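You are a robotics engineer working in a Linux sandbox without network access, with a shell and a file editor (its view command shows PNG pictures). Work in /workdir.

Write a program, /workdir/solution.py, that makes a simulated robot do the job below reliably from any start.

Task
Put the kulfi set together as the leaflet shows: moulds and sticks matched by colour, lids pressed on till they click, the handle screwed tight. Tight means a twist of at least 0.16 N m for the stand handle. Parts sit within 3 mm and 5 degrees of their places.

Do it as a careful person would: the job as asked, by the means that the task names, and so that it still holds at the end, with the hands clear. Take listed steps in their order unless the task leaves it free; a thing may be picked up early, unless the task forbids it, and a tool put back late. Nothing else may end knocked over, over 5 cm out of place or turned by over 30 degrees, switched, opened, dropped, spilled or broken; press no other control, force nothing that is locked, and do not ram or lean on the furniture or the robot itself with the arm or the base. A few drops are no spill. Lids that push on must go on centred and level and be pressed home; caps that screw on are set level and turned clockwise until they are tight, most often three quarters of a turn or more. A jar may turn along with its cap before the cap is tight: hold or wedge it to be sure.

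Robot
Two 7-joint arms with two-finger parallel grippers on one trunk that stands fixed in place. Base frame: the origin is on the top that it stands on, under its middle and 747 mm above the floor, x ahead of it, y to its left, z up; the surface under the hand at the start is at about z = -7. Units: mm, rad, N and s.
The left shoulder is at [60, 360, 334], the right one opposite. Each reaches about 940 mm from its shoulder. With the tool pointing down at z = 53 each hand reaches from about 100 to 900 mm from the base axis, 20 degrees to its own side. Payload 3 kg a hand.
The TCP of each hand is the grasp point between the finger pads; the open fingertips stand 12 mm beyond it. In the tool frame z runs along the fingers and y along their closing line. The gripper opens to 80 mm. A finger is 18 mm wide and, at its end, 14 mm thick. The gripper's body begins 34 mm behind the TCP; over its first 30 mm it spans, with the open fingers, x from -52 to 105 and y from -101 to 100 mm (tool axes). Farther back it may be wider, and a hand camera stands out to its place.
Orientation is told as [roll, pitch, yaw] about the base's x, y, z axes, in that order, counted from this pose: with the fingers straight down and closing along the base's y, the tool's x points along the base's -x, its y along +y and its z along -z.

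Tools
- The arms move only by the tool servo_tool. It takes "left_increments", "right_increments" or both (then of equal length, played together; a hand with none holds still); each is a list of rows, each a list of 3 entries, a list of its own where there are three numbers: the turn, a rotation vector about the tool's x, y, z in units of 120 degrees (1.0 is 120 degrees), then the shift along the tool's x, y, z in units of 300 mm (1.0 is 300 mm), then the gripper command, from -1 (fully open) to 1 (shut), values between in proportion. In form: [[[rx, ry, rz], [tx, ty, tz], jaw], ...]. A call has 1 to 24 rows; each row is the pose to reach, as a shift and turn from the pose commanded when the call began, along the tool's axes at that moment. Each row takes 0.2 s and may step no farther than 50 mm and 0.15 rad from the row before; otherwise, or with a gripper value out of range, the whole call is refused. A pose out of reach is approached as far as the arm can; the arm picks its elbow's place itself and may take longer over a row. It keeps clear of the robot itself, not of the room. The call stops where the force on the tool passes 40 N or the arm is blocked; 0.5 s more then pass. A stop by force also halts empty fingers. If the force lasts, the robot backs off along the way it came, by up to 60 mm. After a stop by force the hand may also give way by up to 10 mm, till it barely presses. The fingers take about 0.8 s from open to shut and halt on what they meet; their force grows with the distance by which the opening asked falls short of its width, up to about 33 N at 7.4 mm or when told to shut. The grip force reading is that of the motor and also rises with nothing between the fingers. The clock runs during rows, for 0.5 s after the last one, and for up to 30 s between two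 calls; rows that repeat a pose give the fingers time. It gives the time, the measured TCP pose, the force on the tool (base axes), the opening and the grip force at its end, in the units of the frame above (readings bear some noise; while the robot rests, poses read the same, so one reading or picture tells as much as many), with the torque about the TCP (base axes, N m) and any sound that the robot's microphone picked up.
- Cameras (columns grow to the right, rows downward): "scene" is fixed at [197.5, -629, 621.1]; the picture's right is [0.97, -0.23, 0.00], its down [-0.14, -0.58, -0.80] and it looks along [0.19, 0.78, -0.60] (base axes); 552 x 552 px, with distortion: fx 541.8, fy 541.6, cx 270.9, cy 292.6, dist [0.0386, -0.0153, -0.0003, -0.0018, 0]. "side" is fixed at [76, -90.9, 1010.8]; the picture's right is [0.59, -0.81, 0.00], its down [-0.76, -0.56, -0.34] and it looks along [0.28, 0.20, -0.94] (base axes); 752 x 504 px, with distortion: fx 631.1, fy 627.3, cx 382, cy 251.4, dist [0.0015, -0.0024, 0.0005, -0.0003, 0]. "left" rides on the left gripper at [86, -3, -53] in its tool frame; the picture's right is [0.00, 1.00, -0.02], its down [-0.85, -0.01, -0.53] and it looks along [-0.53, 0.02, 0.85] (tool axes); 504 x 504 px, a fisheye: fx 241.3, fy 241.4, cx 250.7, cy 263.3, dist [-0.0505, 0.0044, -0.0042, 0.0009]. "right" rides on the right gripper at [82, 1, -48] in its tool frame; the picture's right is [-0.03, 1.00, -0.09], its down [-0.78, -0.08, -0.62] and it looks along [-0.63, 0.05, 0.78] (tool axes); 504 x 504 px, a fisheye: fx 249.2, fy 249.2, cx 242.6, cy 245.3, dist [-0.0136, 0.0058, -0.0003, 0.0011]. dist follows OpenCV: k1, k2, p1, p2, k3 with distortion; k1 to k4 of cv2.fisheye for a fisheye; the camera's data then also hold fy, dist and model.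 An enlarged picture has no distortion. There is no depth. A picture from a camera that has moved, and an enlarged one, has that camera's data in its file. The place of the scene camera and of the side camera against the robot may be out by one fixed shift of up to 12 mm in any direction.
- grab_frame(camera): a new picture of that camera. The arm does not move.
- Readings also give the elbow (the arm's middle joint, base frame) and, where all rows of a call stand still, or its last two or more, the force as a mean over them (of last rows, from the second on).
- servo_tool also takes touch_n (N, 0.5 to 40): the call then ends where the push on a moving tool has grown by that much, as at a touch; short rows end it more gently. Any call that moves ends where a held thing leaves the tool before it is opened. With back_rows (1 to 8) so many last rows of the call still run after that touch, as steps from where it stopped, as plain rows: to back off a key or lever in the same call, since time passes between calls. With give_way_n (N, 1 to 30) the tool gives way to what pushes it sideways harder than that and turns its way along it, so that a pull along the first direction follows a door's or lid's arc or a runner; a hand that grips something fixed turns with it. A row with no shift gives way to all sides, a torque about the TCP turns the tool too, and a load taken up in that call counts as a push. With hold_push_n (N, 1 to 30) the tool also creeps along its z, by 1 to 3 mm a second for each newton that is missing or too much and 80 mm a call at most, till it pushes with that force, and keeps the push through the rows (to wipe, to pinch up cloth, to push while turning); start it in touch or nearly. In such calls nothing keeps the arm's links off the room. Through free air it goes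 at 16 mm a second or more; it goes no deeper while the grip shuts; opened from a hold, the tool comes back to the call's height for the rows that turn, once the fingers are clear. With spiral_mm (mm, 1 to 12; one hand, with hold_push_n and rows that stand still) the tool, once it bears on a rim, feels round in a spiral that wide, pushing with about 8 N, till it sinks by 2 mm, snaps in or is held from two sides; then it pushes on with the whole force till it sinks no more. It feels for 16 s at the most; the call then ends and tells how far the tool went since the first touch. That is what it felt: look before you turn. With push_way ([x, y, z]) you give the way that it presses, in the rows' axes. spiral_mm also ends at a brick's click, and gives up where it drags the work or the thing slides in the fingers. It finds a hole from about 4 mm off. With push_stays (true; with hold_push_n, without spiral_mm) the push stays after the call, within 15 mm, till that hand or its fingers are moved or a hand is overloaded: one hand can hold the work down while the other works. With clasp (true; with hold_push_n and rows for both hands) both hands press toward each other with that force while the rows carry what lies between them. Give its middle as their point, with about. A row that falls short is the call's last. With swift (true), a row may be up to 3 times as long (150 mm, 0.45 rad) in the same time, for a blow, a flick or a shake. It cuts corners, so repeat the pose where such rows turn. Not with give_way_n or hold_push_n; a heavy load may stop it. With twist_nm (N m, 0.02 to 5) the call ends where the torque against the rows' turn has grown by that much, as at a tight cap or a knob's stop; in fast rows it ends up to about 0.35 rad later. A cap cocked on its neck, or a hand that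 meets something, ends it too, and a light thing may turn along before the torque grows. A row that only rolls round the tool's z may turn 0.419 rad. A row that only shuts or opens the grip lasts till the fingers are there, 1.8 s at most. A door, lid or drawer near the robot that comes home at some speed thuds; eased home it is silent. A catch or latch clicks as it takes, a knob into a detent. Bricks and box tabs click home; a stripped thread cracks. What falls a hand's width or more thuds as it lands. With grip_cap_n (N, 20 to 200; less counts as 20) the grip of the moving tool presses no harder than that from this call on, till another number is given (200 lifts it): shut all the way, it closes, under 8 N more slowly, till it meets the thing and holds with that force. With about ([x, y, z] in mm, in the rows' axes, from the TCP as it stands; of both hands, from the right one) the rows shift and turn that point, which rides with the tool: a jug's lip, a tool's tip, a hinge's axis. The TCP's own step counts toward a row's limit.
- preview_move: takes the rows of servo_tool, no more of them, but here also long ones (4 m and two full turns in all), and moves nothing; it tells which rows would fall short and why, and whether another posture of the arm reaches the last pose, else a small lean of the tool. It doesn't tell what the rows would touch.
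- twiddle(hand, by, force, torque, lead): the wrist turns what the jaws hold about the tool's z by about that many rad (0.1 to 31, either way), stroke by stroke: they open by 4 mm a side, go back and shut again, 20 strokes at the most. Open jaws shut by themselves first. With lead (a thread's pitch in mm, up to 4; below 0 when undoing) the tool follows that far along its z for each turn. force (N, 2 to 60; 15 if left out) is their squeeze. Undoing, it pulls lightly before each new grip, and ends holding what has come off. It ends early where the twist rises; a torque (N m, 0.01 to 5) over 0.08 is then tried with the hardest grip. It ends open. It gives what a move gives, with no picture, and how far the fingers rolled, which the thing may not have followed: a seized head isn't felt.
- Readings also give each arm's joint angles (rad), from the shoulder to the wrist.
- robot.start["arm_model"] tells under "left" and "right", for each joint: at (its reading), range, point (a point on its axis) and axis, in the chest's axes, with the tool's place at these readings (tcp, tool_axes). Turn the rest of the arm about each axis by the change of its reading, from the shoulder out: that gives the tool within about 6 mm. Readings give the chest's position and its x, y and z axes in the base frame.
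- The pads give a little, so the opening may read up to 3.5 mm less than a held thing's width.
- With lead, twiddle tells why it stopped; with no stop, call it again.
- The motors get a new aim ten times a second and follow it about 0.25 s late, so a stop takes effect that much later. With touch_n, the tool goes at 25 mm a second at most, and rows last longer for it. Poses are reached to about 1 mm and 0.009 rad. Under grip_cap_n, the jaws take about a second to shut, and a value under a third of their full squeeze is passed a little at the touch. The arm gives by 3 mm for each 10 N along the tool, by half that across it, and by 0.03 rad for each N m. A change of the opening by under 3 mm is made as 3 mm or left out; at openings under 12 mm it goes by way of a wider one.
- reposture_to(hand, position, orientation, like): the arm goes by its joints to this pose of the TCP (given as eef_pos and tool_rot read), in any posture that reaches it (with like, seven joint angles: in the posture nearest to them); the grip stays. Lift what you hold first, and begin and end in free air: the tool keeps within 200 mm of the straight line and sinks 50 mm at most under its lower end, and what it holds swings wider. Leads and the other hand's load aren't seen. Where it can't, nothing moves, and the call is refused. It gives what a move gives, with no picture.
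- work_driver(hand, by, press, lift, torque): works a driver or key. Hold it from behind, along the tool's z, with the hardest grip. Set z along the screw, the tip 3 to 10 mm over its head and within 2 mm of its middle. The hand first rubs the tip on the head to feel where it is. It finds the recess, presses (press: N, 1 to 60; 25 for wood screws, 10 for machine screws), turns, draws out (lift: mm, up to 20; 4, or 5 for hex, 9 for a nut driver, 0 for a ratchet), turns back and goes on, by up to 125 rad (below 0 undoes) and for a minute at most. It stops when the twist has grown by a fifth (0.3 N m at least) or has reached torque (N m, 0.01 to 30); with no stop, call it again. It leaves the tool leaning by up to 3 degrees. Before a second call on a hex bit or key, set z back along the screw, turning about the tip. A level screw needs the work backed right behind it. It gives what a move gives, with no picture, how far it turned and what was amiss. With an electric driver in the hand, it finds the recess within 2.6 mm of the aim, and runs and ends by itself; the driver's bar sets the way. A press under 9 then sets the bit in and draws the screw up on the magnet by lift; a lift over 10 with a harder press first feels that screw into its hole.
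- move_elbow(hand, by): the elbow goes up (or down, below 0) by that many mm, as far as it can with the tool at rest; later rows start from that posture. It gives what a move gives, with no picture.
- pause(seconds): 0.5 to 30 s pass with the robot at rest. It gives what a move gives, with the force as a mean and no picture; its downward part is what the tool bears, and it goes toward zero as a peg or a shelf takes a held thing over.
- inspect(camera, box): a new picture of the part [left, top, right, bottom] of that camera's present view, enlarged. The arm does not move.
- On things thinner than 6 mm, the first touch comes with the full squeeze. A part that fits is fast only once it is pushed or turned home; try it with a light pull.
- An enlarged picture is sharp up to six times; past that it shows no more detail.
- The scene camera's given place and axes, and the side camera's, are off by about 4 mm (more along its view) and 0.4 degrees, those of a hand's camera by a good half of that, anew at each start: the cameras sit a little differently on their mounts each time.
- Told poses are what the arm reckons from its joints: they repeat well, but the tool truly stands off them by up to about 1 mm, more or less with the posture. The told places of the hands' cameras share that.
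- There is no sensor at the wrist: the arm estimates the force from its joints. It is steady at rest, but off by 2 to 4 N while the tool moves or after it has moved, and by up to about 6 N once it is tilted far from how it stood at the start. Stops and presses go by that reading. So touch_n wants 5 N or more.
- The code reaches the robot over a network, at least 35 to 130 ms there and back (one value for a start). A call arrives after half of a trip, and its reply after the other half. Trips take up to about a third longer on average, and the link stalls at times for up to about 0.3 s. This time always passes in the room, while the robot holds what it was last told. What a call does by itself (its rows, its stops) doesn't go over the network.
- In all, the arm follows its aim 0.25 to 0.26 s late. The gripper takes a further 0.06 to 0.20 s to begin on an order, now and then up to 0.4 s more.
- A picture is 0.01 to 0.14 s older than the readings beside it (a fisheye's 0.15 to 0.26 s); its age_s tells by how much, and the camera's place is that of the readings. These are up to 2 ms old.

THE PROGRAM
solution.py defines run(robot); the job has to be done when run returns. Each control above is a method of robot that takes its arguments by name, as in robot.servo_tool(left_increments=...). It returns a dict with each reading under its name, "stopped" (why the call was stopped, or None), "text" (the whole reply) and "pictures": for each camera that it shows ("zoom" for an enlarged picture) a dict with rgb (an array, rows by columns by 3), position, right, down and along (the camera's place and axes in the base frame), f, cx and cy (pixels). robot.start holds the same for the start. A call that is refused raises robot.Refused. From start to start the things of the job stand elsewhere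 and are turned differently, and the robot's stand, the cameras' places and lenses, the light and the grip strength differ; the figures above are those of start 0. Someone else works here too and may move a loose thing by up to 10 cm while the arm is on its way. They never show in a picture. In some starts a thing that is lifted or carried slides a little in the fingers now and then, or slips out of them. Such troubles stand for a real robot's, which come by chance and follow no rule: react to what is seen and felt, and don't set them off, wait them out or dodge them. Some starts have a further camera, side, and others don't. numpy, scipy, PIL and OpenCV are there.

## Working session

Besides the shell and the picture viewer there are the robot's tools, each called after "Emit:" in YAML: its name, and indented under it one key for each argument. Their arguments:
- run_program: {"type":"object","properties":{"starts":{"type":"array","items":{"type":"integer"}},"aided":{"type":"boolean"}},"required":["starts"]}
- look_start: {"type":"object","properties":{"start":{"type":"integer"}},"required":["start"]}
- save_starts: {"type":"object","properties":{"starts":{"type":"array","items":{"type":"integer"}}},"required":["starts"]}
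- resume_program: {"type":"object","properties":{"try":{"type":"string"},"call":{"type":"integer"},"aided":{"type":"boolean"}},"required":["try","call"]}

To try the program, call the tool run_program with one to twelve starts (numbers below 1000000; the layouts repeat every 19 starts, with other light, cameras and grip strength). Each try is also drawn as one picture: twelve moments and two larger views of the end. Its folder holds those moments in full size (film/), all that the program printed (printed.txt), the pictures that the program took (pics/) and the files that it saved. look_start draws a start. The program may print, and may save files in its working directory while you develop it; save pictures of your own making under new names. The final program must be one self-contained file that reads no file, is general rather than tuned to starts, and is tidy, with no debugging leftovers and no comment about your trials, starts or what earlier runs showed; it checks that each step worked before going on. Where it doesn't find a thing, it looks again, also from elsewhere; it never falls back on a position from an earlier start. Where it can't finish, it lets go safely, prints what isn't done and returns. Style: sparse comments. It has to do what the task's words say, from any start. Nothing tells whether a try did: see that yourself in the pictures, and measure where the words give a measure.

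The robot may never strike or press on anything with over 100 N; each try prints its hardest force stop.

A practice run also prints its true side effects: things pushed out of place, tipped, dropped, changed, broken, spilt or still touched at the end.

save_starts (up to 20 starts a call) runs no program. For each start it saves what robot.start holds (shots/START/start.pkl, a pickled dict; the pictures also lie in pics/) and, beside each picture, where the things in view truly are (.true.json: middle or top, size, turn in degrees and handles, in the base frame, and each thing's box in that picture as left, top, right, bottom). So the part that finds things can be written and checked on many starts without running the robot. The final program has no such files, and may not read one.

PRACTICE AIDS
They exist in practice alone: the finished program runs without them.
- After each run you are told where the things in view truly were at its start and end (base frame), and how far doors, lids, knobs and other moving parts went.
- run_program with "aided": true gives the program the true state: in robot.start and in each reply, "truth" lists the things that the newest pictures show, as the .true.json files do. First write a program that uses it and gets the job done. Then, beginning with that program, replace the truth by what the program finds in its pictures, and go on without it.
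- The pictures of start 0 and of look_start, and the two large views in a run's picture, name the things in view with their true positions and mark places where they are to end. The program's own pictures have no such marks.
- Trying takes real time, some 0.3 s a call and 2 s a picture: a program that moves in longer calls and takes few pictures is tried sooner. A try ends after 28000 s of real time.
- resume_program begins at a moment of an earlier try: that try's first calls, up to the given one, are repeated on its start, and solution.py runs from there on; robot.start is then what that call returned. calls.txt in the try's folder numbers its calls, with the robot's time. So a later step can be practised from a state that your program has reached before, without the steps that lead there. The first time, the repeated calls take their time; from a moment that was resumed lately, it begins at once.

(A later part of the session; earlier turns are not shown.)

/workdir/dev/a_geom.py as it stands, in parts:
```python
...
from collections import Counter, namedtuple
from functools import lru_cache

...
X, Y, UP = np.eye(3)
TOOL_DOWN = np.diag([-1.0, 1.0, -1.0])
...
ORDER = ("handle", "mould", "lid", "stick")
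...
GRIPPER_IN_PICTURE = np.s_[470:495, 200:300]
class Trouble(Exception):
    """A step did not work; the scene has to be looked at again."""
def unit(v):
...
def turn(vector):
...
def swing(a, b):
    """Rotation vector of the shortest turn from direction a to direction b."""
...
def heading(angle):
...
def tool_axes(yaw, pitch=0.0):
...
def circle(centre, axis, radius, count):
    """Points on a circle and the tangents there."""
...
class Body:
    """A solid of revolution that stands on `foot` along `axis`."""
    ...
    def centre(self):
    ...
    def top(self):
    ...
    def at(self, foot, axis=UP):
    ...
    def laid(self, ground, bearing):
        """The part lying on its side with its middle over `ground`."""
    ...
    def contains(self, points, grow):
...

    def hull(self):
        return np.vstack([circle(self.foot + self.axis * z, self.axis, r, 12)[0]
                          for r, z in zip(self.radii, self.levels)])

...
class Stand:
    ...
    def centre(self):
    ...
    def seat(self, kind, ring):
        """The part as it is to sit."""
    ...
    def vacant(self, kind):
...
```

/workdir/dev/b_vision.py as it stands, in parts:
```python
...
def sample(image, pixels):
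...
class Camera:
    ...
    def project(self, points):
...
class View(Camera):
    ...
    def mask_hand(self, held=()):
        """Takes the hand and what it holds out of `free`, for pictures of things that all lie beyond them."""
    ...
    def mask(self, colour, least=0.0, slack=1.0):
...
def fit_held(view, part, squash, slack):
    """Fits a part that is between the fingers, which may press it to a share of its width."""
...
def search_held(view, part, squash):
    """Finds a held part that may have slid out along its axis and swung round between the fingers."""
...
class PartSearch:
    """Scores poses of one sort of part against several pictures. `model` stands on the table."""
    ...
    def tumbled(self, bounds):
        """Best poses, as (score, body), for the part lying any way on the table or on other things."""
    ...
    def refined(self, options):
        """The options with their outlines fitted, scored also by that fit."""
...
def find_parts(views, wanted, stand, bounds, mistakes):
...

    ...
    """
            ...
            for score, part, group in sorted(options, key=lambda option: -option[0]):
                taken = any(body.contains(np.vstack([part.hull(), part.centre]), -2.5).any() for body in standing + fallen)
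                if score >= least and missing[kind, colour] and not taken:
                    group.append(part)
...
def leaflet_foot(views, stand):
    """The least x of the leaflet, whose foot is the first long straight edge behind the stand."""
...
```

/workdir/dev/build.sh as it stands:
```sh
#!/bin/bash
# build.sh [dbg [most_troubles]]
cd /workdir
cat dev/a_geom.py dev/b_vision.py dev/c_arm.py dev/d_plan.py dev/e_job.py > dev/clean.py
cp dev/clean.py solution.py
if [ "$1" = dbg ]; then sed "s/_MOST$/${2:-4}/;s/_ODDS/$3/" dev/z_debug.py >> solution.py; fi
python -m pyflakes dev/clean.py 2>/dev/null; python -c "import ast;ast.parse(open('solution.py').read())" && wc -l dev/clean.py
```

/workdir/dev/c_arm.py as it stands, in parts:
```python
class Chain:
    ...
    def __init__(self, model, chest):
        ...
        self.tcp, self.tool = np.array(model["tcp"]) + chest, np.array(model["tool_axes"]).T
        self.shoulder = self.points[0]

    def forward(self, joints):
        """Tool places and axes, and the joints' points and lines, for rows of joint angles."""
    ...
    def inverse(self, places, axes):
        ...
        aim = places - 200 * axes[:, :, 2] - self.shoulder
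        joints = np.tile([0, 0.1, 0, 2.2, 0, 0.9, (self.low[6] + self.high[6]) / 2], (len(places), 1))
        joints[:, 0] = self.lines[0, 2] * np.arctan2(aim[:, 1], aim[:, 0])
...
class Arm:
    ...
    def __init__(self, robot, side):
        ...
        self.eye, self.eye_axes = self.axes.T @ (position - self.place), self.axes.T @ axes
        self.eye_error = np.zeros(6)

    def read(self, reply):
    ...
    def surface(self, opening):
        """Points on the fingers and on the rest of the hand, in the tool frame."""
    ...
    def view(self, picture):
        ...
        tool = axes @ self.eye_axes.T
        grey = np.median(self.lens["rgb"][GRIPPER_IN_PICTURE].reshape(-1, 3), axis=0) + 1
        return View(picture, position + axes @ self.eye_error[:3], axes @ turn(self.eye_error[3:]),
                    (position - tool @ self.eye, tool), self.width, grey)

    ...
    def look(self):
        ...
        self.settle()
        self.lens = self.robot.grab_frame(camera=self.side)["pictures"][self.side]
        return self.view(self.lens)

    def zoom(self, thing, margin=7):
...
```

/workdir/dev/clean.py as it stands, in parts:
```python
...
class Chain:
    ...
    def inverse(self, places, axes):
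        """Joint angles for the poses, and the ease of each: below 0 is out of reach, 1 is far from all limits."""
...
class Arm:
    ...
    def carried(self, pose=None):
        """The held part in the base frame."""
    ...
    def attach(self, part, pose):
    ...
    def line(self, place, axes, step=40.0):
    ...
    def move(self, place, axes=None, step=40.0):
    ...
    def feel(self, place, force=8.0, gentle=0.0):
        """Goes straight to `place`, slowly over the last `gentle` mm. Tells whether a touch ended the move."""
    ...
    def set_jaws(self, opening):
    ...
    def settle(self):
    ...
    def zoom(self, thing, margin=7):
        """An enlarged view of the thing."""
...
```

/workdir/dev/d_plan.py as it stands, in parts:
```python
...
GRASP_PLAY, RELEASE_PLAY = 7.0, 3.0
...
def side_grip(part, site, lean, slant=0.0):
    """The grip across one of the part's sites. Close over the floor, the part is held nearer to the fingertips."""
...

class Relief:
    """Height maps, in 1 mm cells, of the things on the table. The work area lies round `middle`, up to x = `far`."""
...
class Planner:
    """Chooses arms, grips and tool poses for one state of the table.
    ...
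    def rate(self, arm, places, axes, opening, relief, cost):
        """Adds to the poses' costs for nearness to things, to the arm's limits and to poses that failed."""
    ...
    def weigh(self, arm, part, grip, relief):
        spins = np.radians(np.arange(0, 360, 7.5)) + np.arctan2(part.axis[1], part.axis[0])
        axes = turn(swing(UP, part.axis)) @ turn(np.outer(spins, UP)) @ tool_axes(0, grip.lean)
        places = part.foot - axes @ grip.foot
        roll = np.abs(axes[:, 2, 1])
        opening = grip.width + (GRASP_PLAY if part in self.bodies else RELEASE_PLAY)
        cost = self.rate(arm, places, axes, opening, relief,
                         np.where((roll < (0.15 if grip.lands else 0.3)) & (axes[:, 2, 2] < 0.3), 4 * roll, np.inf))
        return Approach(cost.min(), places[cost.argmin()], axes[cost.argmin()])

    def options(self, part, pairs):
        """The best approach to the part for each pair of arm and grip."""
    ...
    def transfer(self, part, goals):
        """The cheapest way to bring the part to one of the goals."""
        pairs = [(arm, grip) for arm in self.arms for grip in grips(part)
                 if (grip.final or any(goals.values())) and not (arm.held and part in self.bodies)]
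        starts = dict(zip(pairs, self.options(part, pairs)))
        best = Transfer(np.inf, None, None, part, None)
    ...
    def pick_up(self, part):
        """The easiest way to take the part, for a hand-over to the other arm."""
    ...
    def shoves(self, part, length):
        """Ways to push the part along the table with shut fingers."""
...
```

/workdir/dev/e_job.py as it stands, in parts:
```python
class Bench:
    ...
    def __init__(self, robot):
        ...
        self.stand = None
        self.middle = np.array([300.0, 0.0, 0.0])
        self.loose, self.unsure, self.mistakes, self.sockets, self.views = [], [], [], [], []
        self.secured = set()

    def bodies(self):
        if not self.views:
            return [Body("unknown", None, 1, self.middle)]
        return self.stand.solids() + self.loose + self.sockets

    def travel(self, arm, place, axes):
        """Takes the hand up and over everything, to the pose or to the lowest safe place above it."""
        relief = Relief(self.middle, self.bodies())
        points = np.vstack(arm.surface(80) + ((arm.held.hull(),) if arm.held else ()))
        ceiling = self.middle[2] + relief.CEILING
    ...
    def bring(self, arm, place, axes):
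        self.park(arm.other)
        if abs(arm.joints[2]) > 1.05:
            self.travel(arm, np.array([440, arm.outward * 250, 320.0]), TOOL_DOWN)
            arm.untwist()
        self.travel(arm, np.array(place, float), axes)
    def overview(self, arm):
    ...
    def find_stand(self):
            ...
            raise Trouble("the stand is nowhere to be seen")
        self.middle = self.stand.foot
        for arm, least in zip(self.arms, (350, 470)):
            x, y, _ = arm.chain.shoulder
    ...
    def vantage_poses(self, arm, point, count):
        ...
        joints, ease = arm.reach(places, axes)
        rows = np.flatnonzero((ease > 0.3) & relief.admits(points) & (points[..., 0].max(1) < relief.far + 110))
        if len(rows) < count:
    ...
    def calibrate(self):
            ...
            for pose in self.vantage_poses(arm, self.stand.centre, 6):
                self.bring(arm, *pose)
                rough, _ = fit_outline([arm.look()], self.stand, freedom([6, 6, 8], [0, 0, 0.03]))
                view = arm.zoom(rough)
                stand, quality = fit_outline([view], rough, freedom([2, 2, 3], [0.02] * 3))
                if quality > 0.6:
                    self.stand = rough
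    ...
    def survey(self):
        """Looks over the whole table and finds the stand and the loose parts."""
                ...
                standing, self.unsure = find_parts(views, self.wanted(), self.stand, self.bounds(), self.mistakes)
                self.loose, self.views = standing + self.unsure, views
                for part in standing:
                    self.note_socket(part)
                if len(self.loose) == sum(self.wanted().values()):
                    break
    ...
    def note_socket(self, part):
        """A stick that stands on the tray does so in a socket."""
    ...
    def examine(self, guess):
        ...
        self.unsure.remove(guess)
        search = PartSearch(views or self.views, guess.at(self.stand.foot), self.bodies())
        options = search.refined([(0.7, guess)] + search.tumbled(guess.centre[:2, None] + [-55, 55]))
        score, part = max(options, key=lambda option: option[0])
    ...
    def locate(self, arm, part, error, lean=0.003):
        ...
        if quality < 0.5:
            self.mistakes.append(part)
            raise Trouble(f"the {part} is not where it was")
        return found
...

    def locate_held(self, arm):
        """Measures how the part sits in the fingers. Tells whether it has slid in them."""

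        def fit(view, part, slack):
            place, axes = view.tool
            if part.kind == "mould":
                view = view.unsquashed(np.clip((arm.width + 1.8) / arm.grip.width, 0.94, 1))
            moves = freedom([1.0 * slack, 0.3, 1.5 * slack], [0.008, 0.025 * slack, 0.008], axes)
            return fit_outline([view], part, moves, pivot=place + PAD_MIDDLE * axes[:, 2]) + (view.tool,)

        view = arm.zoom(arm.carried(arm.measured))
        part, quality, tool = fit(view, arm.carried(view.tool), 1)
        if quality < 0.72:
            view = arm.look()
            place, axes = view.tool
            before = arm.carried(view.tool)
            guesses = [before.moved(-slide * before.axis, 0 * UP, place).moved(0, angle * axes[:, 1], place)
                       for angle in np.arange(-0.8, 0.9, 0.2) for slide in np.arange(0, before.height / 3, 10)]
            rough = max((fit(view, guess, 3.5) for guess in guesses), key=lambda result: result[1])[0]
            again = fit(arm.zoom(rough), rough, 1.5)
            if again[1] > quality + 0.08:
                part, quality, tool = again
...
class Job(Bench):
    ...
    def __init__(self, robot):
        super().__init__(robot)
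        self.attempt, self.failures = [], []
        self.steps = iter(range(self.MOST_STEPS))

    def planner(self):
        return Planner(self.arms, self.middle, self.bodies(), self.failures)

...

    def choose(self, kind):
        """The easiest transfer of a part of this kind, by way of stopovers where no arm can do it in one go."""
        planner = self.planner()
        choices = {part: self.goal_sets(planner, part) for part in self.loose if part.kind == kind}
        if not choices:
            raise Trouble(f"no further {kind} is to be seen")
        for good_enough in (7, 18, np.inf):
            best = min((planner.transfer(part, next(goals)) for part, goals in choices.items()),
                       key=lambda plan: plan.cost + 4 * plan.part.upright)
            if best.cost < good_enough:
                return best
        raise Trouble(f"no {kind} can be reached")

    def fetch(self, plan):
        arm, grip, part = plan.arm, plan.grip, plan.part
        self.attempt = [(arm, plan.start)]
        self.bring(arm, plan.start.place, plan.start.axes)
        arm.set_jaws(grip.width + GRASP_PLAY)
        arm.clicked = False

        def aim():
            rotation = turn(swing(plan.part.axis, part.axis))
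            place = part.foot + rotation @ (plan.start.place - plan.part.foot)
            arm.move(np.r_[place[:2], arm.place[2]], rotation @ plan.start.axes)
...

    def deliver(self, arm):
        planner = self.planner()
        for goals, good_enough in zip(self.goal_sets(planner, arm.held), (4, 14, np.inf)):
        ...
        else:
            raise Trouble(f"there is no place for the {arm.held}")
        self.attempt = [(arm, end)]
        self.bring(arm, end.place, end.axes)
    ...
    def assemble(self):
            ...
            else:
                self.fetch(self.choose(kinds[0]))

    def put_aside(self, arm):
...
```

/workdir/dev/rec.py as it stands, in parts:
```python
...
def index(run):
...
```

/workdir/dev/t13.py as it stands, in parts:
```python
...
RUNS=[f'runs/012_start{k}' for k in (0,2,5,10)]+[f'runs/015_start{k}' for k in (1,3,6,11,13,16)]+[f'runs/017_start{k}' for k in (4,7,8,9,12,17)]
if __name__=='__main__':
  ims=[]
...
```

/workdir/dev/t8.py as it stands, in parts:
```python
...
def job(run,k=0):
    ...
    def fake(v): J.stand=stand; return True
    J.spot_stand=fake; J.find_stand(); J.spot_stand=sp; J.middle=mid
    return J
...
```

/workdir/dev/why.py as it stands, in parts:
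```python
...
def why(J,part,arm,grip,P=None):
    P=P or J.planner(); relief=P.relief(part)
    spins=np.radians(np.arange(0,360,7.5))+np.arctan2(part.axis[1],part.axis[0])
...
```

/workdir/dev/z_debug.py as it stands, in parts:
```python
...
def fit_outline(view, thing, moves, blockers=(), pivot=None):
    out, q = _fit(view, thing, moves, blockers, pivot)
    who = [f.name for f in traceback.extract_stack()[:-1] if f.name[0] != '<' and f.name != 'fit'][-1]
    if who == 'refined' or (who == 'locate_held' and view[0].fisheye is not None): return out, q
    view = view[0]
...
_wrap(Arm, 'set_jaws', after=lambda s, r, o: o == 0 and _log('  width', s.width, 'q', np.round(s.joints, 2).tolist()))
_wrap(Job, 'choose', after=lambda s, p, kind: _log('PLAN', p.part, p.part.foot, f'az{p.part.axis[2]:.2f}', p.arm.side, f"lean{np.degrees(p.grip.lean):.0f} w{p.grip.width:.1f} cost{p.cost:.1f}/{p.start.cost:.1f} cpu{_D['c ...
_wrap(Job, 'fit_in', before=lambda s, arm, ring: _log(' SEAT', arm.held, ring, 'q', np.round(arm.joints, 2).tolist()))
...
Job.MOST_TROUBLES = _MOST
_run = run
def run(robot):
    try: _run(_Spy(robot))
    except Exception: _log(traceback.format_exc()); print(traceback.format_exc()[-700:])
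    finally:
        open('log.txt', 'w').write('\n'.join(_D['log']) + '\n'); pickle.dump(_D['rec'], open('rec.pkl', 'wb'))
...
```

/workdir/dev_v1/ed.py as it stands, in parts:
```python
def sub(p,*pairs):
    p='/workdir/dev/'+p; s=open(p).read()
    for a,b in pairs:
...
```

```bash
cd /workdir && export OMP_NUM_THREADS=1 && cat > /tmp/e3.py <<'EOF'
import sys; sys.path.insert(0,'/workdir/dev')
from ed import *
sub('d_plan.py',('''        """The cheapest way to bring the part to one of the goals."""
''','''        """The cheapest way to bring the part to one of the goals."""
        if part.kind == "lid" and part.axis[2] < -0.7:
            return self.pick_up(part)
'''))
sub('e_job.py',
('''        self.middle = np.array([300.0, 0.0, 0.0])
''','''        self.middle, self.far = np.array([300.0, 0.0, 0.0]), 445.0
'''),
('''        self.secured = set()
''','''        self.secured, self.failures = set(), []
'''),
('''        self.attempt, self.failures = [], []
''','''        self.attempt = []
'''),
('relief = Relief(self.middle, self.bodies())','relief = self.relief()'),
('''    def travel(self, arm''','''    def relief(self, without=None):
        return Relief(self.middle, self.far, [body for body in self.bodies() if body is not without])

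    def travel(self, arm'''),
('''    def planner(self):
        return Planner(self.arms, self.middle, self.bodies(), self.failures)''','''    def planner(self, without=None):
        return Planner(self.arms, self.relief(without), self.failures)'''),
('''        self.middle = self.stand.foot
        for arm, least''','''        self.middle, self.far = self.stand.foot, self.stand.foot[0] + 145
        for arm, least'''),
('''                self.loose, self.views = standing + self.unsure, views
                for part in standing:
                    self.note_socket(part)
''','''                if not self.views:
                    self.far = max(self.far, leaflet_foot(views, self.stand) - 5)
                self.loose, self.views = standing + self.unsure, views
                for part in standing:
                    self.note_socket(part)
                    if any(np.linalg.norm((failed.place - part.foot)[:2]) < 15 for _, failed in self.failures):
                        self.unsure.append(part)
'''),
('''            self.mistakes.append(part)
''',''),
('relief.far + 110','relief.far + 100'),
('''        if abs(arm.joints[2]) > 1.05:
            self.travel(arm, np.array([440, arm.outward * 250, 320.0]), TOOL_DOWN)
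''','''        if abs(arm.joints[2]) > (1.05 if arm.held else 0.75):
            self.travel(arm, np.array([430, -25 * arm.outward, 300.0]), tool_axes(-0.8 * arm.outward))
'''),
('''    def deliver(self, arm):
        planner''','''    def shove(self, plan):
        arm, place = plan.arm, plan.start.place
        self.attempt = [(arm, plan.start)]
        self.bring(arm, place, plan.start.axes)
        arm.set_jaws(0)
        if arm.feel(place, 6, gentle=9):
            if arm.place[2] > place[2] + 6:
                raise Trouble(f"the hand met something beside the {plan.part}")
            arm.move(arm.place + 1.5 * UP)
        arm.feel(arm.place + plan.stroke, 6)
        arm.move(arm.place - 3 * unit(plan.stroke))
        arm.move(arm.place + 50 * UP, step=15)
        self.failures.append(self.attempt.pop())
        self.survey()

    def hand_over(self, giver):
        """Passes a lid that was taken upside down to the other hand, which takes it the right way up."""
        taker = giver.other
        meeting = giver.held.at([400, 0, self.middle[2] + 310], taker.outward * Y)
        offer = self.planner().options(meeting, [(giver, giver.grip)])[0]
        if offer.cost == np.inf or taker.held:
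            return self.put_aside(taker if taker.held else giver)
        self.bring(giver, offer.place, offer.axes)
        giver.settle()
        self.locate_held(giver)
        lid = giver.carried(giver.measured)
        taker.grip = side_grip(lid, 0, 0.0)
        across = unit(np.cross(lid.axis, giver.axes[:, 1]))
        turns = np.array([np.c_[np.cross(lid.axis, way), way, -lid.axis] for way in (across, -across)])
        axes = turns[taker.chain.inverse(lid.foot - turns @ taker.grip.foot, turns)[1].argmax()]
        place = lid.foot - axes @ taker.grip.foot
        self.travel(taker, place + 120 * lid.axis, axes)
        taker.set_jaws(taker.grip.width + 2 * GRASP_PLAY)
        taker.move(place + 50 * lid.axis, step=15)
        if not taker.feel(place, 6):
            taker.set_jaws(0)
        if abs(taker.width - taker.grip.width) < 4:
            giver.held = None
            taker.attach(lid, taker.measured)
        (giver if taker.held else taker).set_jaws(taker.grip.width + 2 * GRASP_PLAY)
        taker.move(place + 120 * lid.axis, step=15)
        if not taker.held:
            raise Trouble(f"the {lid} could not be handed over")

    def deliver(self, arm):
        if arm.held.kind == "lid" and np.cos(arm.grip.lean) < 0:
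            return self.hand_over(arm)
        planner'''),
('''            raise Trouble(f"there is no place for the {arm.held}")
''','''            self.put_aside(arm)
            raise Trouble("a part had to be put aside for a new grip")
'''),
('''                self.fetch(self.choose(kinds[0]))
''','''                plan = self.choose(kinds[0])
                (self.shove if isinstance(plan, Shove) else self.fetch)(plan)
'''),
('''        options = search.refined([(0.7, guess)] + search.tumbled(guess.centre[:2, None] + [-55, 55]))''',
'''        options = search.refined([(0.7, guess), (0.7, guess.at(guess.top, -guess.axis))]
                                 + search.tumbled(guess.centre[:2, None] + [-55, 55]))'''),
('''            self.bring(arm, *pose)
            self.overview(arm)
            views.append(arm.zoom(guess, 25))
            views[-1].mask_hand([arm.carried(views[-1].tool)] if arm.held else [])
''','''            with suppress(Trouble):
                self.bring(arm, *pose)
                self.overview(arm)
                views.append(arm.zoom(guess, 25))
                views[-1].mask_hand([arm.carried(views[-1].tool)] if arm.held else [])
'''),
('PartSearch(views or self.views,','PartSearch(views if len(views) > 1 else self.views,'),
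)
sub('a_geom.py',('from functools import','from contextlib import suppress\nfrom functools import'))
func('e_job.py','choose','''
    def choose(self, kind):
        """The easiest transfer of a part of this kind, by way of stopovers or after a shove if need be."""
        planner = self.planner()
        choices = {part: self.goal_sets(planner, part) for part in self.loose if part.kind == kind}
        if not choices:
            raise Trouble(f"no further {kind} is to be seen")
        for good_enough in (7, 18, 24):
            goals = {part: next(sets) for part, sets in choices.items()}
            best = min((planner.transfer(part, goals[part]) for part in goals),
                       key=lambda plan: plan.cost + 4 * plan.part.upright)
            if best.cost < good_enough:
                return best
        for part in goals:
            later = self.planner(without=part)
            for shove in planner.shoves(part, 45):
                remoteness = min((np.linalg.norm(shove.part.centre - spot) for spot in self.free_spots(part)), default=0)
                cost = shove.cost + min(later.transfer(shove.part, goals[part]).cost, 30 + remoteness / 10)
                best = shove._replace(cost=cost) if cost < best.cost else best
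        if best.cost == np.inf:
            raise Trouble(f"no {kind} can be reached")
        return best
''')
EOF
python /tmp/e3.py && dev/build.sh && sed -i 's/J.spot_stand=sp; J.middle=mid/J.spot_stand=sp; J.middle=mid; J.far=max(J.far,leaflet_foot(V,stand)-5)/' dev/t8.py && sed -i 's/P.relief(part)/P.relief_round(part)/' dev/why.py && cat > /tmp/w.py <<'EOF'
import sys; sys.path.insert(0,'/workdir/dev')
from t13 import *
for run in RUNS:
    J=job(run); print(run[9:],round(J.middle[0]),round(leaflet_foot(J.views,J.stand)),end='; ')
print()
for g in J.arms:
  for sl in (-24,0,24):
    t=g.other; lid=Body('lid','white',1,[300,0,20],-UP); g.grip=side_grip(lid,0,np.pi+np.radians(sl),np.radians(sl))
    m=lid.at([400,0,305],t.outward*Y); o=J.planner().options(m,[(g,g.grip)])[0]
    across=unit(np.cross(m.axis,o.axes[:,1])); turns=np.array([np.c_[np.cross(m.axis,w),w,-m.axis] for w in (across,-across)]); tg=side_grip(m,0,0.)
    j,e=t.chain.inverse(m.foot-turns@tg.foot,turns); j2,e2=t.chain.inverse(m.foot-turns@tg.foot+120*m.axis,turns)
    print(g.side,sl,round(o.cost,1),o.axes[:,0].round(1).tolist(),g.chain.inverse(o.place[None],o.axes[None])[0][0].round(1).tolist(),'|',j[e.argmax()].round(1).tolist(),e.round(1).tolist(),e2.round(1).tolist(),np.linalg.det(turns))
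print(g.chain.low.tolist(),g.chain.high.tolist())
EOF
python /tmp/w.py; grep -H -B1 "something else" runs/017*/log.txt | cut -c1-170 | head -8
```

```text
1716 dev/clean.py
start0 300 528; start2 390 545; start5 344 509; start10 319 511; start1 282 525; start3 322 530; start6 358 543; start11 353 516; start13 314 495; start16 350 541; start4 344 528; start7 387 528; start8 338 532; start9 363 532; start12 387 540; start17 304 528; 
left -24 inf [0.0, -0.4, -0.9] [0.4, 0.2, 0.1, 2.6, 2.1, 1.8, -2.8] | [0.5, -0.1, -0.0, 2.7, 2.0, 1.3, -1.0] [-1.1, -1.1] [-0.5, -0.9] [1. 1.]
left 0 inf [0.0, -0.0, -1.0] [0.5, -0.1, -0.0, 2.6, 2.0, 1.3, -2.6] | [0.5, -0.1, -0.0, 2.7, 2.0, 1.3, -1.0] [-1.1, -1.1] [-0.5, -0.9] [1. 1.]
left 24 inf [0.0, 0.4, -0.9] [0.7, -0.2, -0.0, 2.6, 1.7, 0.8, -2.3] | [0.5, -0.1, -0.0, 2.7, 2.0, 1.3, -1.0] [-1.1, -1.1] [-0.5, -0.9] [1. 1.]
right -24 inf [0.0, 0.4, -0.9] [0.4, 0.2, 0.1, 2.6, 2.1, 1.8, -2.8] | [0.5, -0.1, -0.0, 2.7, 2.0, 1.3, 2.1] [-1.1, -1.1] [-0.9, -0.5] [1. 1.]
right 0 inf [0.0, 0.0, -1.0] [0.5, -0.1, -0.0, 2.6, 2.0, 1.3, -2.6] | [0.5, -0.1, -0.0, 2.7, 2.0, 1.3, 2.1] [-1.1, -1.1] [-0.9, -0.5] [1. 1.]
right 24 inf [0.0, -0.4, -0.9] [0.7, -0.2, -0.0, 2.6, 1.7, 0.8, -2.3] | [0.5, -0.1, -0.0, 2.7, 2.0, 1.3, 2.1] [-1.1, -1.1] [-0.9, -0.5] [1. 1.]
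[-2.86234, -1.72788, -2.86234, 0.10472, -2.86234, -0.57596, -3.64774] [2.86234, 1.72788, 2.86234, 3.03687, 2.86234, 3.12414, 2.07694]
runs/017_start12/log.txt-[566 981s]   refined green mould 3 0.59(0.70)[ 241. -113.   26.]t103
runs/017_start12/log.txt:[566 981s] TROUBLE what looked like the green mould is something else
--
runs/017_start4/log.txt-[432 729s]   refined pink mould 3 0.47(0.70)[ 82. 195.   8.]t87
runs/017_start4/log.txt:[432 729s] TROUBLE what looked like the pink mould is something else
--
runs/017_start4/log.txt-[488 809s]   refined pink mould 3 0.47(0.70)[ 83. 195.  10.]t87
runs/017_start4/log.txt:[488 809s] TROUBLE what looked like the pink mould is something else
```

```bash
cd /workdir && export OMP_NUM_THREADS=1 && cat > /tmp/e4.py <<'EOF'
import sys; sys.path.insert(0,'/workdir/dev')
from ed import *
sub('d_plan.py',('''        spins = np.radians(np.arange(0, 360, 7.5)) + np.arctan2(part.axis[1], part.axis[0])
        axes = turn(swing(UP, part.axis)) @ turn(np.outer(spins, UP)) @ tool_axes(0, grip.lean)
        places = part.foot - axes @ grip.foot
''','''        places, axes = grip_poses(part, grip, np.radians(np.arange(0, 360, 7.5)))
'''),('''class Relief:''','''def grip_poses(part, grip, spins):
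    """Tool poses for the grip, spun about the part's axis. At no spin the closing line is level."""
    spins = spins + np.arctan2(part.axis[1], part.axis[0])
    axes = turn(swing(UP, part.axis)) @ turn(np.outer(spins, UP)) @ tool_axes(0, grip.lean)
    return part.foot - axes @ grip.foot, axes


def easier_pose(arm, part, spin):
    """The pose for the arm's grip at this spin or half a turn on, whichever turns its wrist less."""
    places, axes = grip_poses(part, arm.grip, spin + np.array([0, np.pi]))
    row = np.abs(arm.chain.inverse(places, axes)[0][:, 6] - arm.chain.neutral[6]).argmin()
    return places[row], axes[row]


class Relief:'''))
sub('c_arm.py',('''        self.shoulder = self.points[0]
''','''        self.shoulder = self.points[0]
        self.neutral = np.array([0, 0.1, 0, 2.2, 0, 0.9, (self.low[6] + self.high[6]) / 2])
'''),('np.tile([0, 0.1, 0, 2.2, 0, 0.9, (self.low[6] + self.high[6]) / 2], (len(places), 1))','np.tile(self.neutral, (len(places), 1))'))
func('e_job.py','hand_over','''
    def hand_over(self, giver):
        """Passes a lid that was taken upside down to the other hand, which takes it the right way up."""
        taker = giver.other
        if taker.held:
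            self.put_aside(taker)
        self.bring(giver, *easier_pose(giver, giver.held.at([400, 0, self.middle[2] + 320], taker.outward * Y), 0))
        giver.settle()
        self.locate_held(giver)
        lid = giver.carried(giver.measured)
        taker.grip = side_grip(lid, 0, 0.0)
        place, axes = easier_pose(taker, lid, np.pi / 2)
        self.travel(taker, place + 120 * lid.axis, axes)
        taker.set_jaws(taker.grip.width + 2 * GRASP_PLAY)
        taker.move(place + 50 * lid.axis, step=15)
        taker.feel(place, 10)
        if np.linalg.norm(taker.measured[0] - place) < 5:
            taker.set_jaws(0)
        if abs(taker.width - taker.grip.width) < 4:
            giver.held = None
            taker.attach(lid, taker.measured)
        (giver if taker.held else taker).set_jaws(taker.grip.width + 2 * GRASP_PLAY)
        taker.move(place + 120 * lid.axis, step=15)
        if not taker.held:
            raise Trouble(f"the {lid} could not be handed over")
''')
func('e_job.py','locate_held','''
    def locate_held(self, arm):
        """Measures how the part sits in the fingers. Tells whether it has slid in them."""
        squash = np.clip((arm.width + 1.8) / arm.grip.width, 0.94, 1) if arm.held.kind == "mould" else 1
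        view = arm.zoom(arm.carried(arm.measured))
        part, quality = fit_held(view, arm.carried(view.tool), squash, 1)
        if quality < 0.72:
            rough, _ = search_held(arm.zoom(part, 25), arm.carried(view.tool), squash)
            again = fit_held(arm.zoom(rough), rough, squash, 1.5)
            if again[1] > quality + 0.08:
                part, quality = again
        if quality < 0.4:
            return False
        arm.attach(part, view.tool)
        lean = np.arctan2(arm.held.axis[0], -arm.held.axis[2])
        planned = arm.held.at(arm.grip.foot, UP @ tool_axes(0, arm.grip.lean))
        slid = np.linalg.norm((arm.held.top - planned.top)[::2]) > 3 or np.cos(lean - arm.grip.lean) < np.cos(0.07)
        if slid:
            arm.grip = arm.grip._replace(foot=tuple(arm.held.foot * [1, 0, 1]), lean=lean)
        return slid
''')
sub('d_plan.py',('''        opening = grip.width + (GRASP_PLAY if part in self.bodies else RELEASE_PLAY)
        cost = self.rate(arm, places, axes, opening, relief,
                         np.where((roll < (0.15 if grip.lands else 0.3)) & (axes[:, 2, 2] < 0.3), 4 * roll, np.inf))
''','''        opening = grip.width + (GRASP_PLAY if part in self.bodies else RELEASE_PLAY)
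        fits = not part.contains(places[0] + arm.surface(opening)[1] @ axes[0].T, 2).any()
        cost = np.where(fits & (roll < (0.15 if grip.lands else 0.3)) & (axes[:, 2, 2] < 0.3), 4 * roll, np.inf)
        cost = self.rate(arm, places, axes, opening, relief, cost)
'''))
sub('z_debug.py',("if f.name[0] != '<' and f.name != 'fit'][-1]","if f.name[0] != '<' and f.name != 'fit_held'][-1]"),
("if who == 'refined' or (who == 'locate_held' and view[0].fisheye is not None)","if who in ('refined', 'search_held')"),
("""f"lean{np.degrees(p.grip.lean):.0f} w{p.grip.width:.1f} cost""","""f"SHOVE{p.stroke}" if isinstance(p, Shove) else f"lean{np.degrees(p.grip.lean):.0f} w{p.grip.width:.1f}", f"cost"""),
("_run = run\n","_run = run\n_print = print\ndef print(*a):\n    if not str(a[0]).startswith('Looking again'): _print(*a)\n"))
EOF
python /tmp/e4.py && dev/build.sh && cat > /tmp/w.py <<'EOF'
import sys; sys.path.insert(0,'/workdir/dev')
from rec import *
ims=[]
for run,n in (('runs/017_start12',566),('runs/017_start4',432)):
  for t,w,data,truth in pickle.load(open(f'{run}/rec.pkl','rb')):
    if t=='refined' and len(data[0])==3 and abs(data[0][-1][1]-n)<3:
        V,model,bl,o,r=build(run,data); print([t for t in truth if t['name'].endswith('mould') and t['tilt']>20])
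        for v in V: ims.append(overlay(v,[r[0][1]],bl))
cv2.imwrite('my/a.png',sheet(ims,6,260,260))
EOF
python /tmp/w.py | cut -c1-300
```

```text
1714 dev/clean.py
[{'name': 'yellow kulfi mould', 'centre': [399.0, 331.0, 17.0], 'size': [41.0, 41.0, 79.0], 'yaw': 15.0, 'tilt': 79, 'foot_top_z': [-17.0, 51.0]}, {'name': 'green kulfi mould', 'centre': [238.0, -105.0, 14.0], 'size': [41.0, 41.0, 79.0], 'yaw': 13.0, 'tilt': 85, 'foot_top_z': [-17.0, 46.0]}]
[{'name': 'pink kulfi mould', 'centre': [84.0, 194.0, 8.0], 'size': [43.0, 43.0, 83.0], 'yaw': 108.0, 'tilt': 85, 'foot_top_z': [-21.0, 38.0]}]
```

View /workdir/my/a.png

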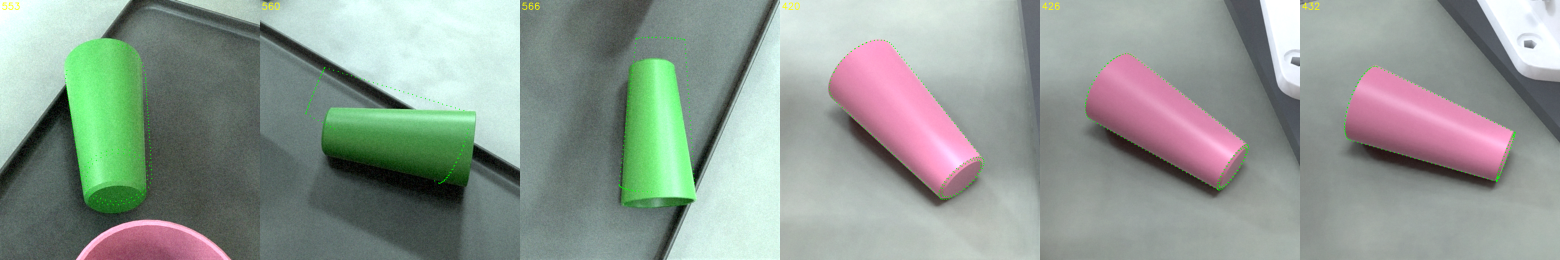

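```bash
cd /workdir && export OMP_NUM_THREADS=1 && cat > /tmp/w.py <<'EOF'
import sys; sys.path.insert(0,'/workdir/dev')
from rec import *
for run,n in (('runs/017_start12',566),('runs/017_start4',432)):
  for t,w,data,truth in pickle.load(open(f'{run}/rec.pkl','rb')):
    if t=='refined' and len(data[0])==3 and abs(data[0][-1][1]-n)<3:
        V,model,bl,o,r=build(run,data); g=o[0][1]
        for v in V:
            a=v.free.mean(); v.mask_hand(); u=v.project(g.centre[None]); print(a,v.free.mean(),sample(v.hsv,u),v.mask(g.colour).mean(),sample(v.raw.astype(np.float32),u),data[0][V.index(v)][-1])
        S=PartSearch(V,model,bl); print([(round(s,2),p.centre) for s,p in S.refined([(0.7,g)]+S.tumbled(g.centre[:2,None]+[-55,55]))])
EOF
python /tmp/w.py | cut -c1-300
```

```text
0.9685059 0.9685059 [[120.34   0.61  68.08]] 0.19850717 [[24.49 66.58 25.42]] [96. 98. 97.]
0.9685059 0.9685059 [[124.96   0.44  91.89]] 0.16223387 [[50.12 91.66 56.12]] [81. 84. 86.]
0.9685059 0.9685059 [[115.5    0.59  89.32]] 0.13866843 [[37.03 88.49 37.96]] [84. 90. 96.]
[(0.6, array([ 240.7 , -113.16,   25.1 ]))]
0.9685059 0.9685059 [[305.76   0.38  98.7 ]] 0.00049209496 [[112.03  60.09  82.03]] [80. 70. 61.]
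0.9685059 0.9685059 [[307.92   0.38  97.4 ]] 0.0013739292 [[109.84  59.9   80.84]] [93. 82. 72.]
0.9685059 0.9685059 [[306.29   0.38 109.76]] 0.0031533446 [[123.92  67.8   92.8 ]] [90. 79. 70.]
[(0.46, array([ 81.59, 193.46,   9.28]))]
```

```bash
cd /workdir && export OMP_NUM_THREADS=1 && awk '{n=substr($1,2)+0} n>=490 && n<=570' runs/017_start12/log.txt | grep -v "fit \|feel" | cut -c1-260; cat > /tmp/w.py <<'EOF'
import sys; sys.path.insert(0,'/workdir/dev')
from rec import *
import colorsys
def hue(c): return 360*colorsys.rgb_to_hsv(*c)[0]
for run in ('runs/017_start4','runs/017_start12','runs/015_start6','runs/015_start11','runs/015_start16'):
    D={}
    for w,(v,thing,moves,bl,pivot,out,q),truth in records(run,'fit',who='locate,locate_held'):
        pass_=None
    for t,w,data,truth in pickle.load(open(f'{run}/rec.pkl','rb')):
        if t=='fit' and data[1][0]=='B' and data[1][2]=='pink' and data[-1]>.7 and w=='locate':
            v,thing,_,bl,_,out,q=build(run,data); c=np.median(sample(v.raw.astype(np.float32),v.project(out.foot+out.axis*out.height*np.linspace(.8,.97,9)[:,None])),0); g=data[0][-1]
            D.setdefault(round(float(((v.position-v.tool[0])@v.tool[1])[0])),[]).append((c,g))
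    for k,L in D.items():
        gm=np.median([g/g.mean() for c,g in L],0)
        print(run[5:],k,gm,'raw',[round(hue(c)) for c,g in L][:9],'each',[round(hue(c/g)) for c,g in L][:9])
EOF
python /tmp/w.py | cut -c1-300
```

```text
[505 872s]   refined yellow mould 6 0.98(1.00)[399. 330.  16.]t80 0.91(0.85)[399. 329.  16.]t79 0.73(0.86)[398. 335.  28.]t97
[505 872s]   refined green mould 6 0.97(1.00)[ 239. -106.   13.]t85 0.86(0.81)[ 239. -106.   14.]t85 0.71(0.86)[ 245. -110.   31.]t111
[505 872s] SURVEY 6 views 16 of 16 cpu13 stand [386.  128.4  -6.3] | pm277,-212 wl346,327 wl350,446 wl375,518 wl431,486 wl438,398 wl442,327 ps544,504 ps533,422 ys538,464 ys518,343 gs512,302 gs524,383 ym~399,330 gm~239,-106 gm~245,-110
[525 914s]   refined yellow mould 3 0.97(1.00)[399. 330.  16.]t79 0.82(0.70)[399. 330.  16.]t79 0.72(0.83)[400. 328.  17.]t99
[525 914s]   BOOK yellow mould loose [ -4.  179.2   8.9] tilt79.1  err[-0.1 -0.6 -0.5] tt79
[546 950s]   refined green mould 3 0.81(0.70)[ 239. -105.   14.]t84
[546 950s]   BOOK green mould loose [-129.  -210.8   10. ] tilt84.3  err[ 0.6 -0.2 -0.1] tt85
[566 981s]   refined green mould 3 0.59(0.70)[ 241. -113.   26.]t103
[566 981s] TROUBLE what looked like the green mould is something else
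017_start4 92 [1.   0.99 1.01] raw [336, 336, 337, 336, 335] each [336, 336, 338, 337, 336]
017_start12 90 [0.96 0.97 1.07] raw [335, 334, 336, 330] each [343, 342, 342, 339]
017_start12 91 [0.94 1.   1.07] raw [345, 343] each [349, 347]
015_start6 87 [1.01 0.97 1.02] raw [349, 347, 342, 346, 348, 339, 346, 346, 338] each [350, 349, 346, 343, 345, 346, 348, 348, 345]
015_start6 84 [0.89 1.   1.11] raw [347, 349, 334, 328, 350] each [354, 355, 348, 343, 353]
015_start11 92 [1.01 1.01 0.98] raw [342, 341, 340, 346, 340, 340, 347] each [339, 338, 339, 344, 337, 337, 345]
015_start11 84 [1.04 0.97 0.99] raw [342, 341, 344, 342, 345, 346, 348] each [345, 344, 343, 340, 344, 346, 346]
015_start16 86 [0.99 0.97 1.04] raw [344, 345, 346, 344, 348, 337, 336, 338, 332] each [346, 347, 345, 349, 348, 347, 345, 350, 339]
015_start16 88 [0.95 1.   1.04] raw [342, 339, 334] each [346, 342, 347]
```

```bash
cd /workdir && export OMP_NUM_THREADS=1 && cat > /tmp/e5.py <<'EOF'
import sys; sys.path.insert(0,'/workdir/dev')
from ed import *
sub('a_geom.py',('''    def hull(self):
        return np.vstack([circle(self.foot''','''    def overlaps(self, other):
        return other.contains(np.linspace(self.hull(), self.centre, 5), -2.5).any()

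    def hull(self):
        return np.vstack([circle(self.foot'''))
sub('b_vision.py',('''                taken = any(body.contains(np.vstack([part.hull(), part.centre]), -2.5).any() for body in standing + fallen)
                if score >= least and missing[kind, colour] and not taken:''','''                if score >= least and missing[kind, colour] and not any(map(part.overlaps, standing + fallen)):'''))
sub('c_arm.py',('''        grey = np.median(self.lens["rgb"][GRIPPER_IN_PICTURE].reshape(-1, 3), axis=0) + 1
''',''),('self.width, grey)','self.width, np.median(self.greys, axis=0))'),
('''["pictures"][self.side]
        return self.view''','''["pictures"][self.side]
        self.greys.append(unit(np.median(self.lens["rgb"][GRIPPER_IN_PICTURE].reshape(-1, 3), axis=0) + 1))
        return self.view'''),
('''        self.eye_error = np.zeros(6)
''','''        self.eye_error, self.greys = np.zeros(6), []
'''))
EOF
python /tmp/e5.py && dev/build.sh && cat > dev/mc.py <<'EOF'
# mc.py kind seed count : coverage of fallen poses
from t13 import *
kind=sys.argv[1]; rng=np.random.default_rng(int(sys.argv[2]))
def case(kind,rng):
    run=RUNS[rng.integers(len(RUNS))]; J=job(run); S=J.stand; S.fitted=set()
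    for k in ORDER[:ORDER.index(kind)]:
        for r in S.vacant(k): S.fitted.add((k,r))
    J.loose=[p for p in J.loose if ORDER.index(p.kind)>=ORDER.index(kind)]
    mine=[p for p in J.loose if p.kind==kind]; rng.shuffle(mine)
    for p in mine[:rng.integers(len(mine))]:
        r=rng.choice([r for r in S.vacant(kind) if S.seat(kind,r).colour==p.colour]); S.fitted.add((kind,int(r))); J.loose.remove(p)
    p=mine[-1]; J.loose.remove(p)
    while True:
        g=p.foot+(S.foot-p.foot)*rng.random()*(rng.random()<.5)+heading(rng.random()*6.3)*110*rng.random()**.5; g[2]=S.foot[2]+2
        q=p.laid(g,rng.random()*6.3) if kind!='lid' else (p.at(g) if rng.random()<.5 else p.at(g+p.height*UP,-UP))
        out=unit((g-S.foot)*[1,1,0]); pts=lambda q:np.linspace(q.hull(),q.hull()[::-1],7)
        while np.linalg.norm((pts(q)-S.foot)[...,:2],axis=-1).min()<S.radius-3: q=q.at(q.foot+2*out,q.axis)
        if q.hull()[:,0].max()<J.far+15 and q.hull()[:,0].min()>170 and not any(b.contains(pts(q),0).any() for b in J.loose+J.sockets): break
    J.loose.append(q); return run,J,q
def play2(J,kind):
    o=[]; J.bring=lambda *a:None; J.locate_held=lambda a:False; J.locate_stand=lambda *a:None
    def fi(arm,ring): J.stand.fitted.add((arm.held.kind,ring))
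    def sd(arm,spot): J.loose.append(spot); o.append('>up' if spot.upright else '>lay')
    J.fit_in,J.set_down=fi,sd
    try:
        for _ in range(22):
            if not J.stand.vacant(kind): return ' '.join(o)
            p=J.choose(kind); a=p.arm
            if isinstance(p,Shove):
                J.loose.remove(min(J.loose,key=lambda b:np.linalg.norm(b.foot+p.stroke-p.part.foot))); J.loose.append(p.part); o.append(f'SHOVE({p.cost:.0f})'); J.failures.append((a,p.start))
                if sum('SHOVE' in x for x in o)>3: break
                continue
            J.loose.remove(p.part); a.grip=p.grip; a.held=p.part
            if not p.part.upright: o.append(f"{a.side[0]}{np.degrees(p.grip.lean):.0f}w{p.grip.width:.0f}({p.cost:.0f}/{p.start.cost:.0f})")
            if kind=='lid' and np.cos(p.grip.lean)<0: a.held=None; a=a.other; a.held=p.part; a.grip=side_grip(p.part.at(p.part.foot,Y),0,0.)
            a.look=lambda:None
            try: J.deliver(a)
            finally: a.held=None
    except Trouble as e: return ' '.join(o)+' FAIL '+str(e)
    return ' '.join(o)+' FAIL loop'
if __name__=='__main__':
  for i in range(int(sys.argv[2]),int(sys.argv[2])+int(sys.argv[3])):
    run,J,q=case(kind,np.random.default_rng(i)); t0=time.time(); d=np.linalg.norm((q.centre-J.stand.foot)[:2])-J.stand.radius
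    print(i,f'L{run[14:]} {q.centre[0]:.0f},{q.centre[1]:.0f} d{d:.0f}',play2(J,kind),f'{time.time()-t0:.0f}s',flush=True)
EOF
(timeout 560 python dev/mc.py mould 0 40 > /tmp/m1.txt 2>&1 & timeout 560 python dev/mc.py stick 0 40 > /tmp/m2.txt 2>&1; wait); cat /tmp/m1.txt; echo; cat /tmp/m2.txt
```

```text
1716 dev/clean.py
0 L9 441,275 d28 l73w45(4/3) 12s
1 L11 271,209 d46 l-73w33(15/3) >lay l-43w46(5/1) 53s
2 L9 443,293 d44 l-97w39(13/2) >lay l85w45(6/0) 51s
3 L8 355,285 d28  FAIL no mould can be reached 27s
4 L7 237,421 d182  FAIL no mould can be reached 28s
5 L4 420,329 d80 l-85w37(12/1) >lay l-43w43(7/1) 55s
6 L11 268,314 d141 l-55w46(8/1) >up 10s
7 L17 353,-241 d44 r97w30(13/1) >lay r-55w42(5/1) 66s
8 L7 304,307 d51  FAIL no mould can be reached 24s
9 L6 368,-206 d86 l-55w47(10/6) 11s
10 L8 344,507 d249 l-43w46(8/1) 13s
11 L5 270,412 d211 l61w42(5/4) 18s
12 L16 289,-15 d56 l-43w44(8/2) 19s
13 L12 286,52 d41 r-85w29(11/0) >lay r-43w41(7/1) 81s
14 L5 300,233 d31  FAIL no mould can be reached 31s
15 L12 368,-84 d127 r79w41(10/0) >up 24s
16 L13 396,102 d27  FAIL no mould can be reached 25s

0 L9 372,-140 d227 l85w14(2/0) 10s
1 L11 340,-63 d59 l-79w14(4/1) 0s
2 L9 458,145 d8  FAIL no stick can be reached 20s
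3 L8 397,-53 d129 l85w14(2/0) 7s
4 L7 378,-156 d245 l85w14(4/2) 9s
5 L4 453,-190 d293 r85w13(8/2) >up 7s
6 L11 449,-154 d167 SHOVE(70) SHOVE(74) SHOVE(75) FAIL no stick can be reached 69s
7 L17 422,-191 d50  FAIL no stick can be reached 27s
8 L7 402,79 d11  FAIL no stick can be reached 17s
9 L6 506,277 d237 SHOVE(69) SHOVE(71) SHOVE(74) FAIL no stick can be reached 72s
10 L8 275,51 d34 l67w14(8/2) >up 9s
11 L5 271,26 d32 l121w6(10/3) >lay l91w13(2/1) 39s
12 L16 432,276 d85 SHOVE(32) l-73w6(19/2) >lay l73w13(10/1) >up 79s
13 L12 275,48 d52 r-85w6(8/1) >lay l67w13(2/1) 38s
14 L5 420,-286 d327 r85w13(7/0) >up 10s
15 L12 462,201 d18  FAIL no stick can be reached 25s
16 L13 373,78 d34 l-49w14(3/2) 2s
17 L7 351,-121 d212 l85w14(3/1) 1s
18 L12 488,398 d202 l85w13(2/0) 7s
19 L16 442,526 d325 l79w13(3/1) 8s
20 L12 455,491 d283 l67w13(3/2) 4s
21 L1 402,291 d54 l-97w6(9/2) >lay l85w14(2/0) 37s
22 L8 425,-119 d200 l85w14(2/0) 6s
23 L0 373,68 d39 l121w6(7/1) >lay l91w13(2/0) 40s
```

```bash
cd /workdir && export OMP_NUM_THREADS=1 && cat > dev/mcv.py <<'EOF'
# mcv.py kind:seed ... top view + why no shove
from mc import *
ims=[]
for a in sys.argv[1:]:
    kind,i=a.split(':'); run,J,q=case(kind,np.random.default_rng(int(i))); im=np.full((400,400,3),255,np.uint8)
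    px=lambda p:np.rint(200-(np.atleast_2d(p)-q.centre)[:,1::-1]).astype(np.int32)
    for b in sorted(J.bodies(),key=lambda b:b.top[2]): cv2.polylines(im,[cv2.convexHull(px(b.hull()))],True,(0,0,255) if b is q else (90,90,90),2 if b is q else 1)
    for x,y,r in Relief.ROBOT[:3]: cv2.circle(im,tuple(px([x,y,0])[0].tolist()),int(r),(255,0,0)); cv2.circle(im,tuple(px([x,y,0])[0].tolist()),224*(y!=0),(255,200,200))
    cv2.line(im,(0,int(px([J.far,0,0])[0,1])),(400,int(px([J.far,0,0])[0,1])),(0,160,0))
    for s in J.planner().shoves(q,45): cv2.arrowedLine(im,tuple(px(s.start.place)[0].tolist()),tuple(px(s.start.place+s.stroke)[0].tolist()),(0,160,255),2)
    cv2.putText(im,a,(4,20),0,.7,(0,0,0),2); ims.append(im)
cv2.imwrite('my/a.png',sheet(ims,min(6,len(ims)),260,260))
EOF
python dev/mcv.py mould:3 mould:4 mould:8 mould:14 mould:16 stick:2 stick:6 stick:7 stick:8 stick:9 stick:15
```

```text
Traceback (most recent call last):
  File "/workdir/dev/mcv.py", line 2, in <module>
    from mc import *
  File "/workdir/dev/mc.py", line 3, in <module>
    kind=sys.argv[1]; rng=np.random.default_rng(int(sys.argv[2]))
                                                ~~~^^^^^^^^^^^^^
ValueError: invalid literal for int() with base 10: 'mould:4'
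```

View /workdir/my/a.png

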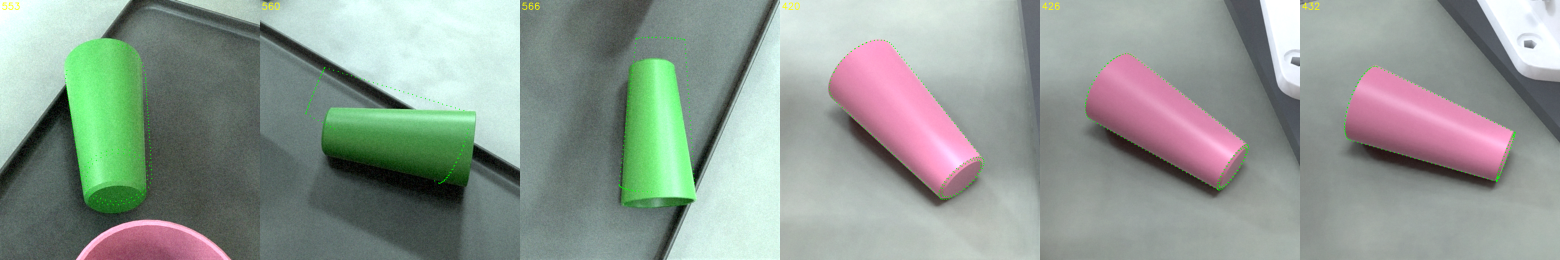

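```bash
cd /workdir && export OMP_NUM_THREADS=1 && sed -i '3d' dev/mc.py && sed -i "s/^if __name__=='__main__':/if __name__=='__main__':\n  kind=sys.argv[1]/" dev/mc.py && python dev/mcv.py mould:3 mould:4 mould:8 mould:14 mould:16 stick:2 stick:6 stick:7 stick:8 stick:9 stick:15
```

```text
(no output)
```

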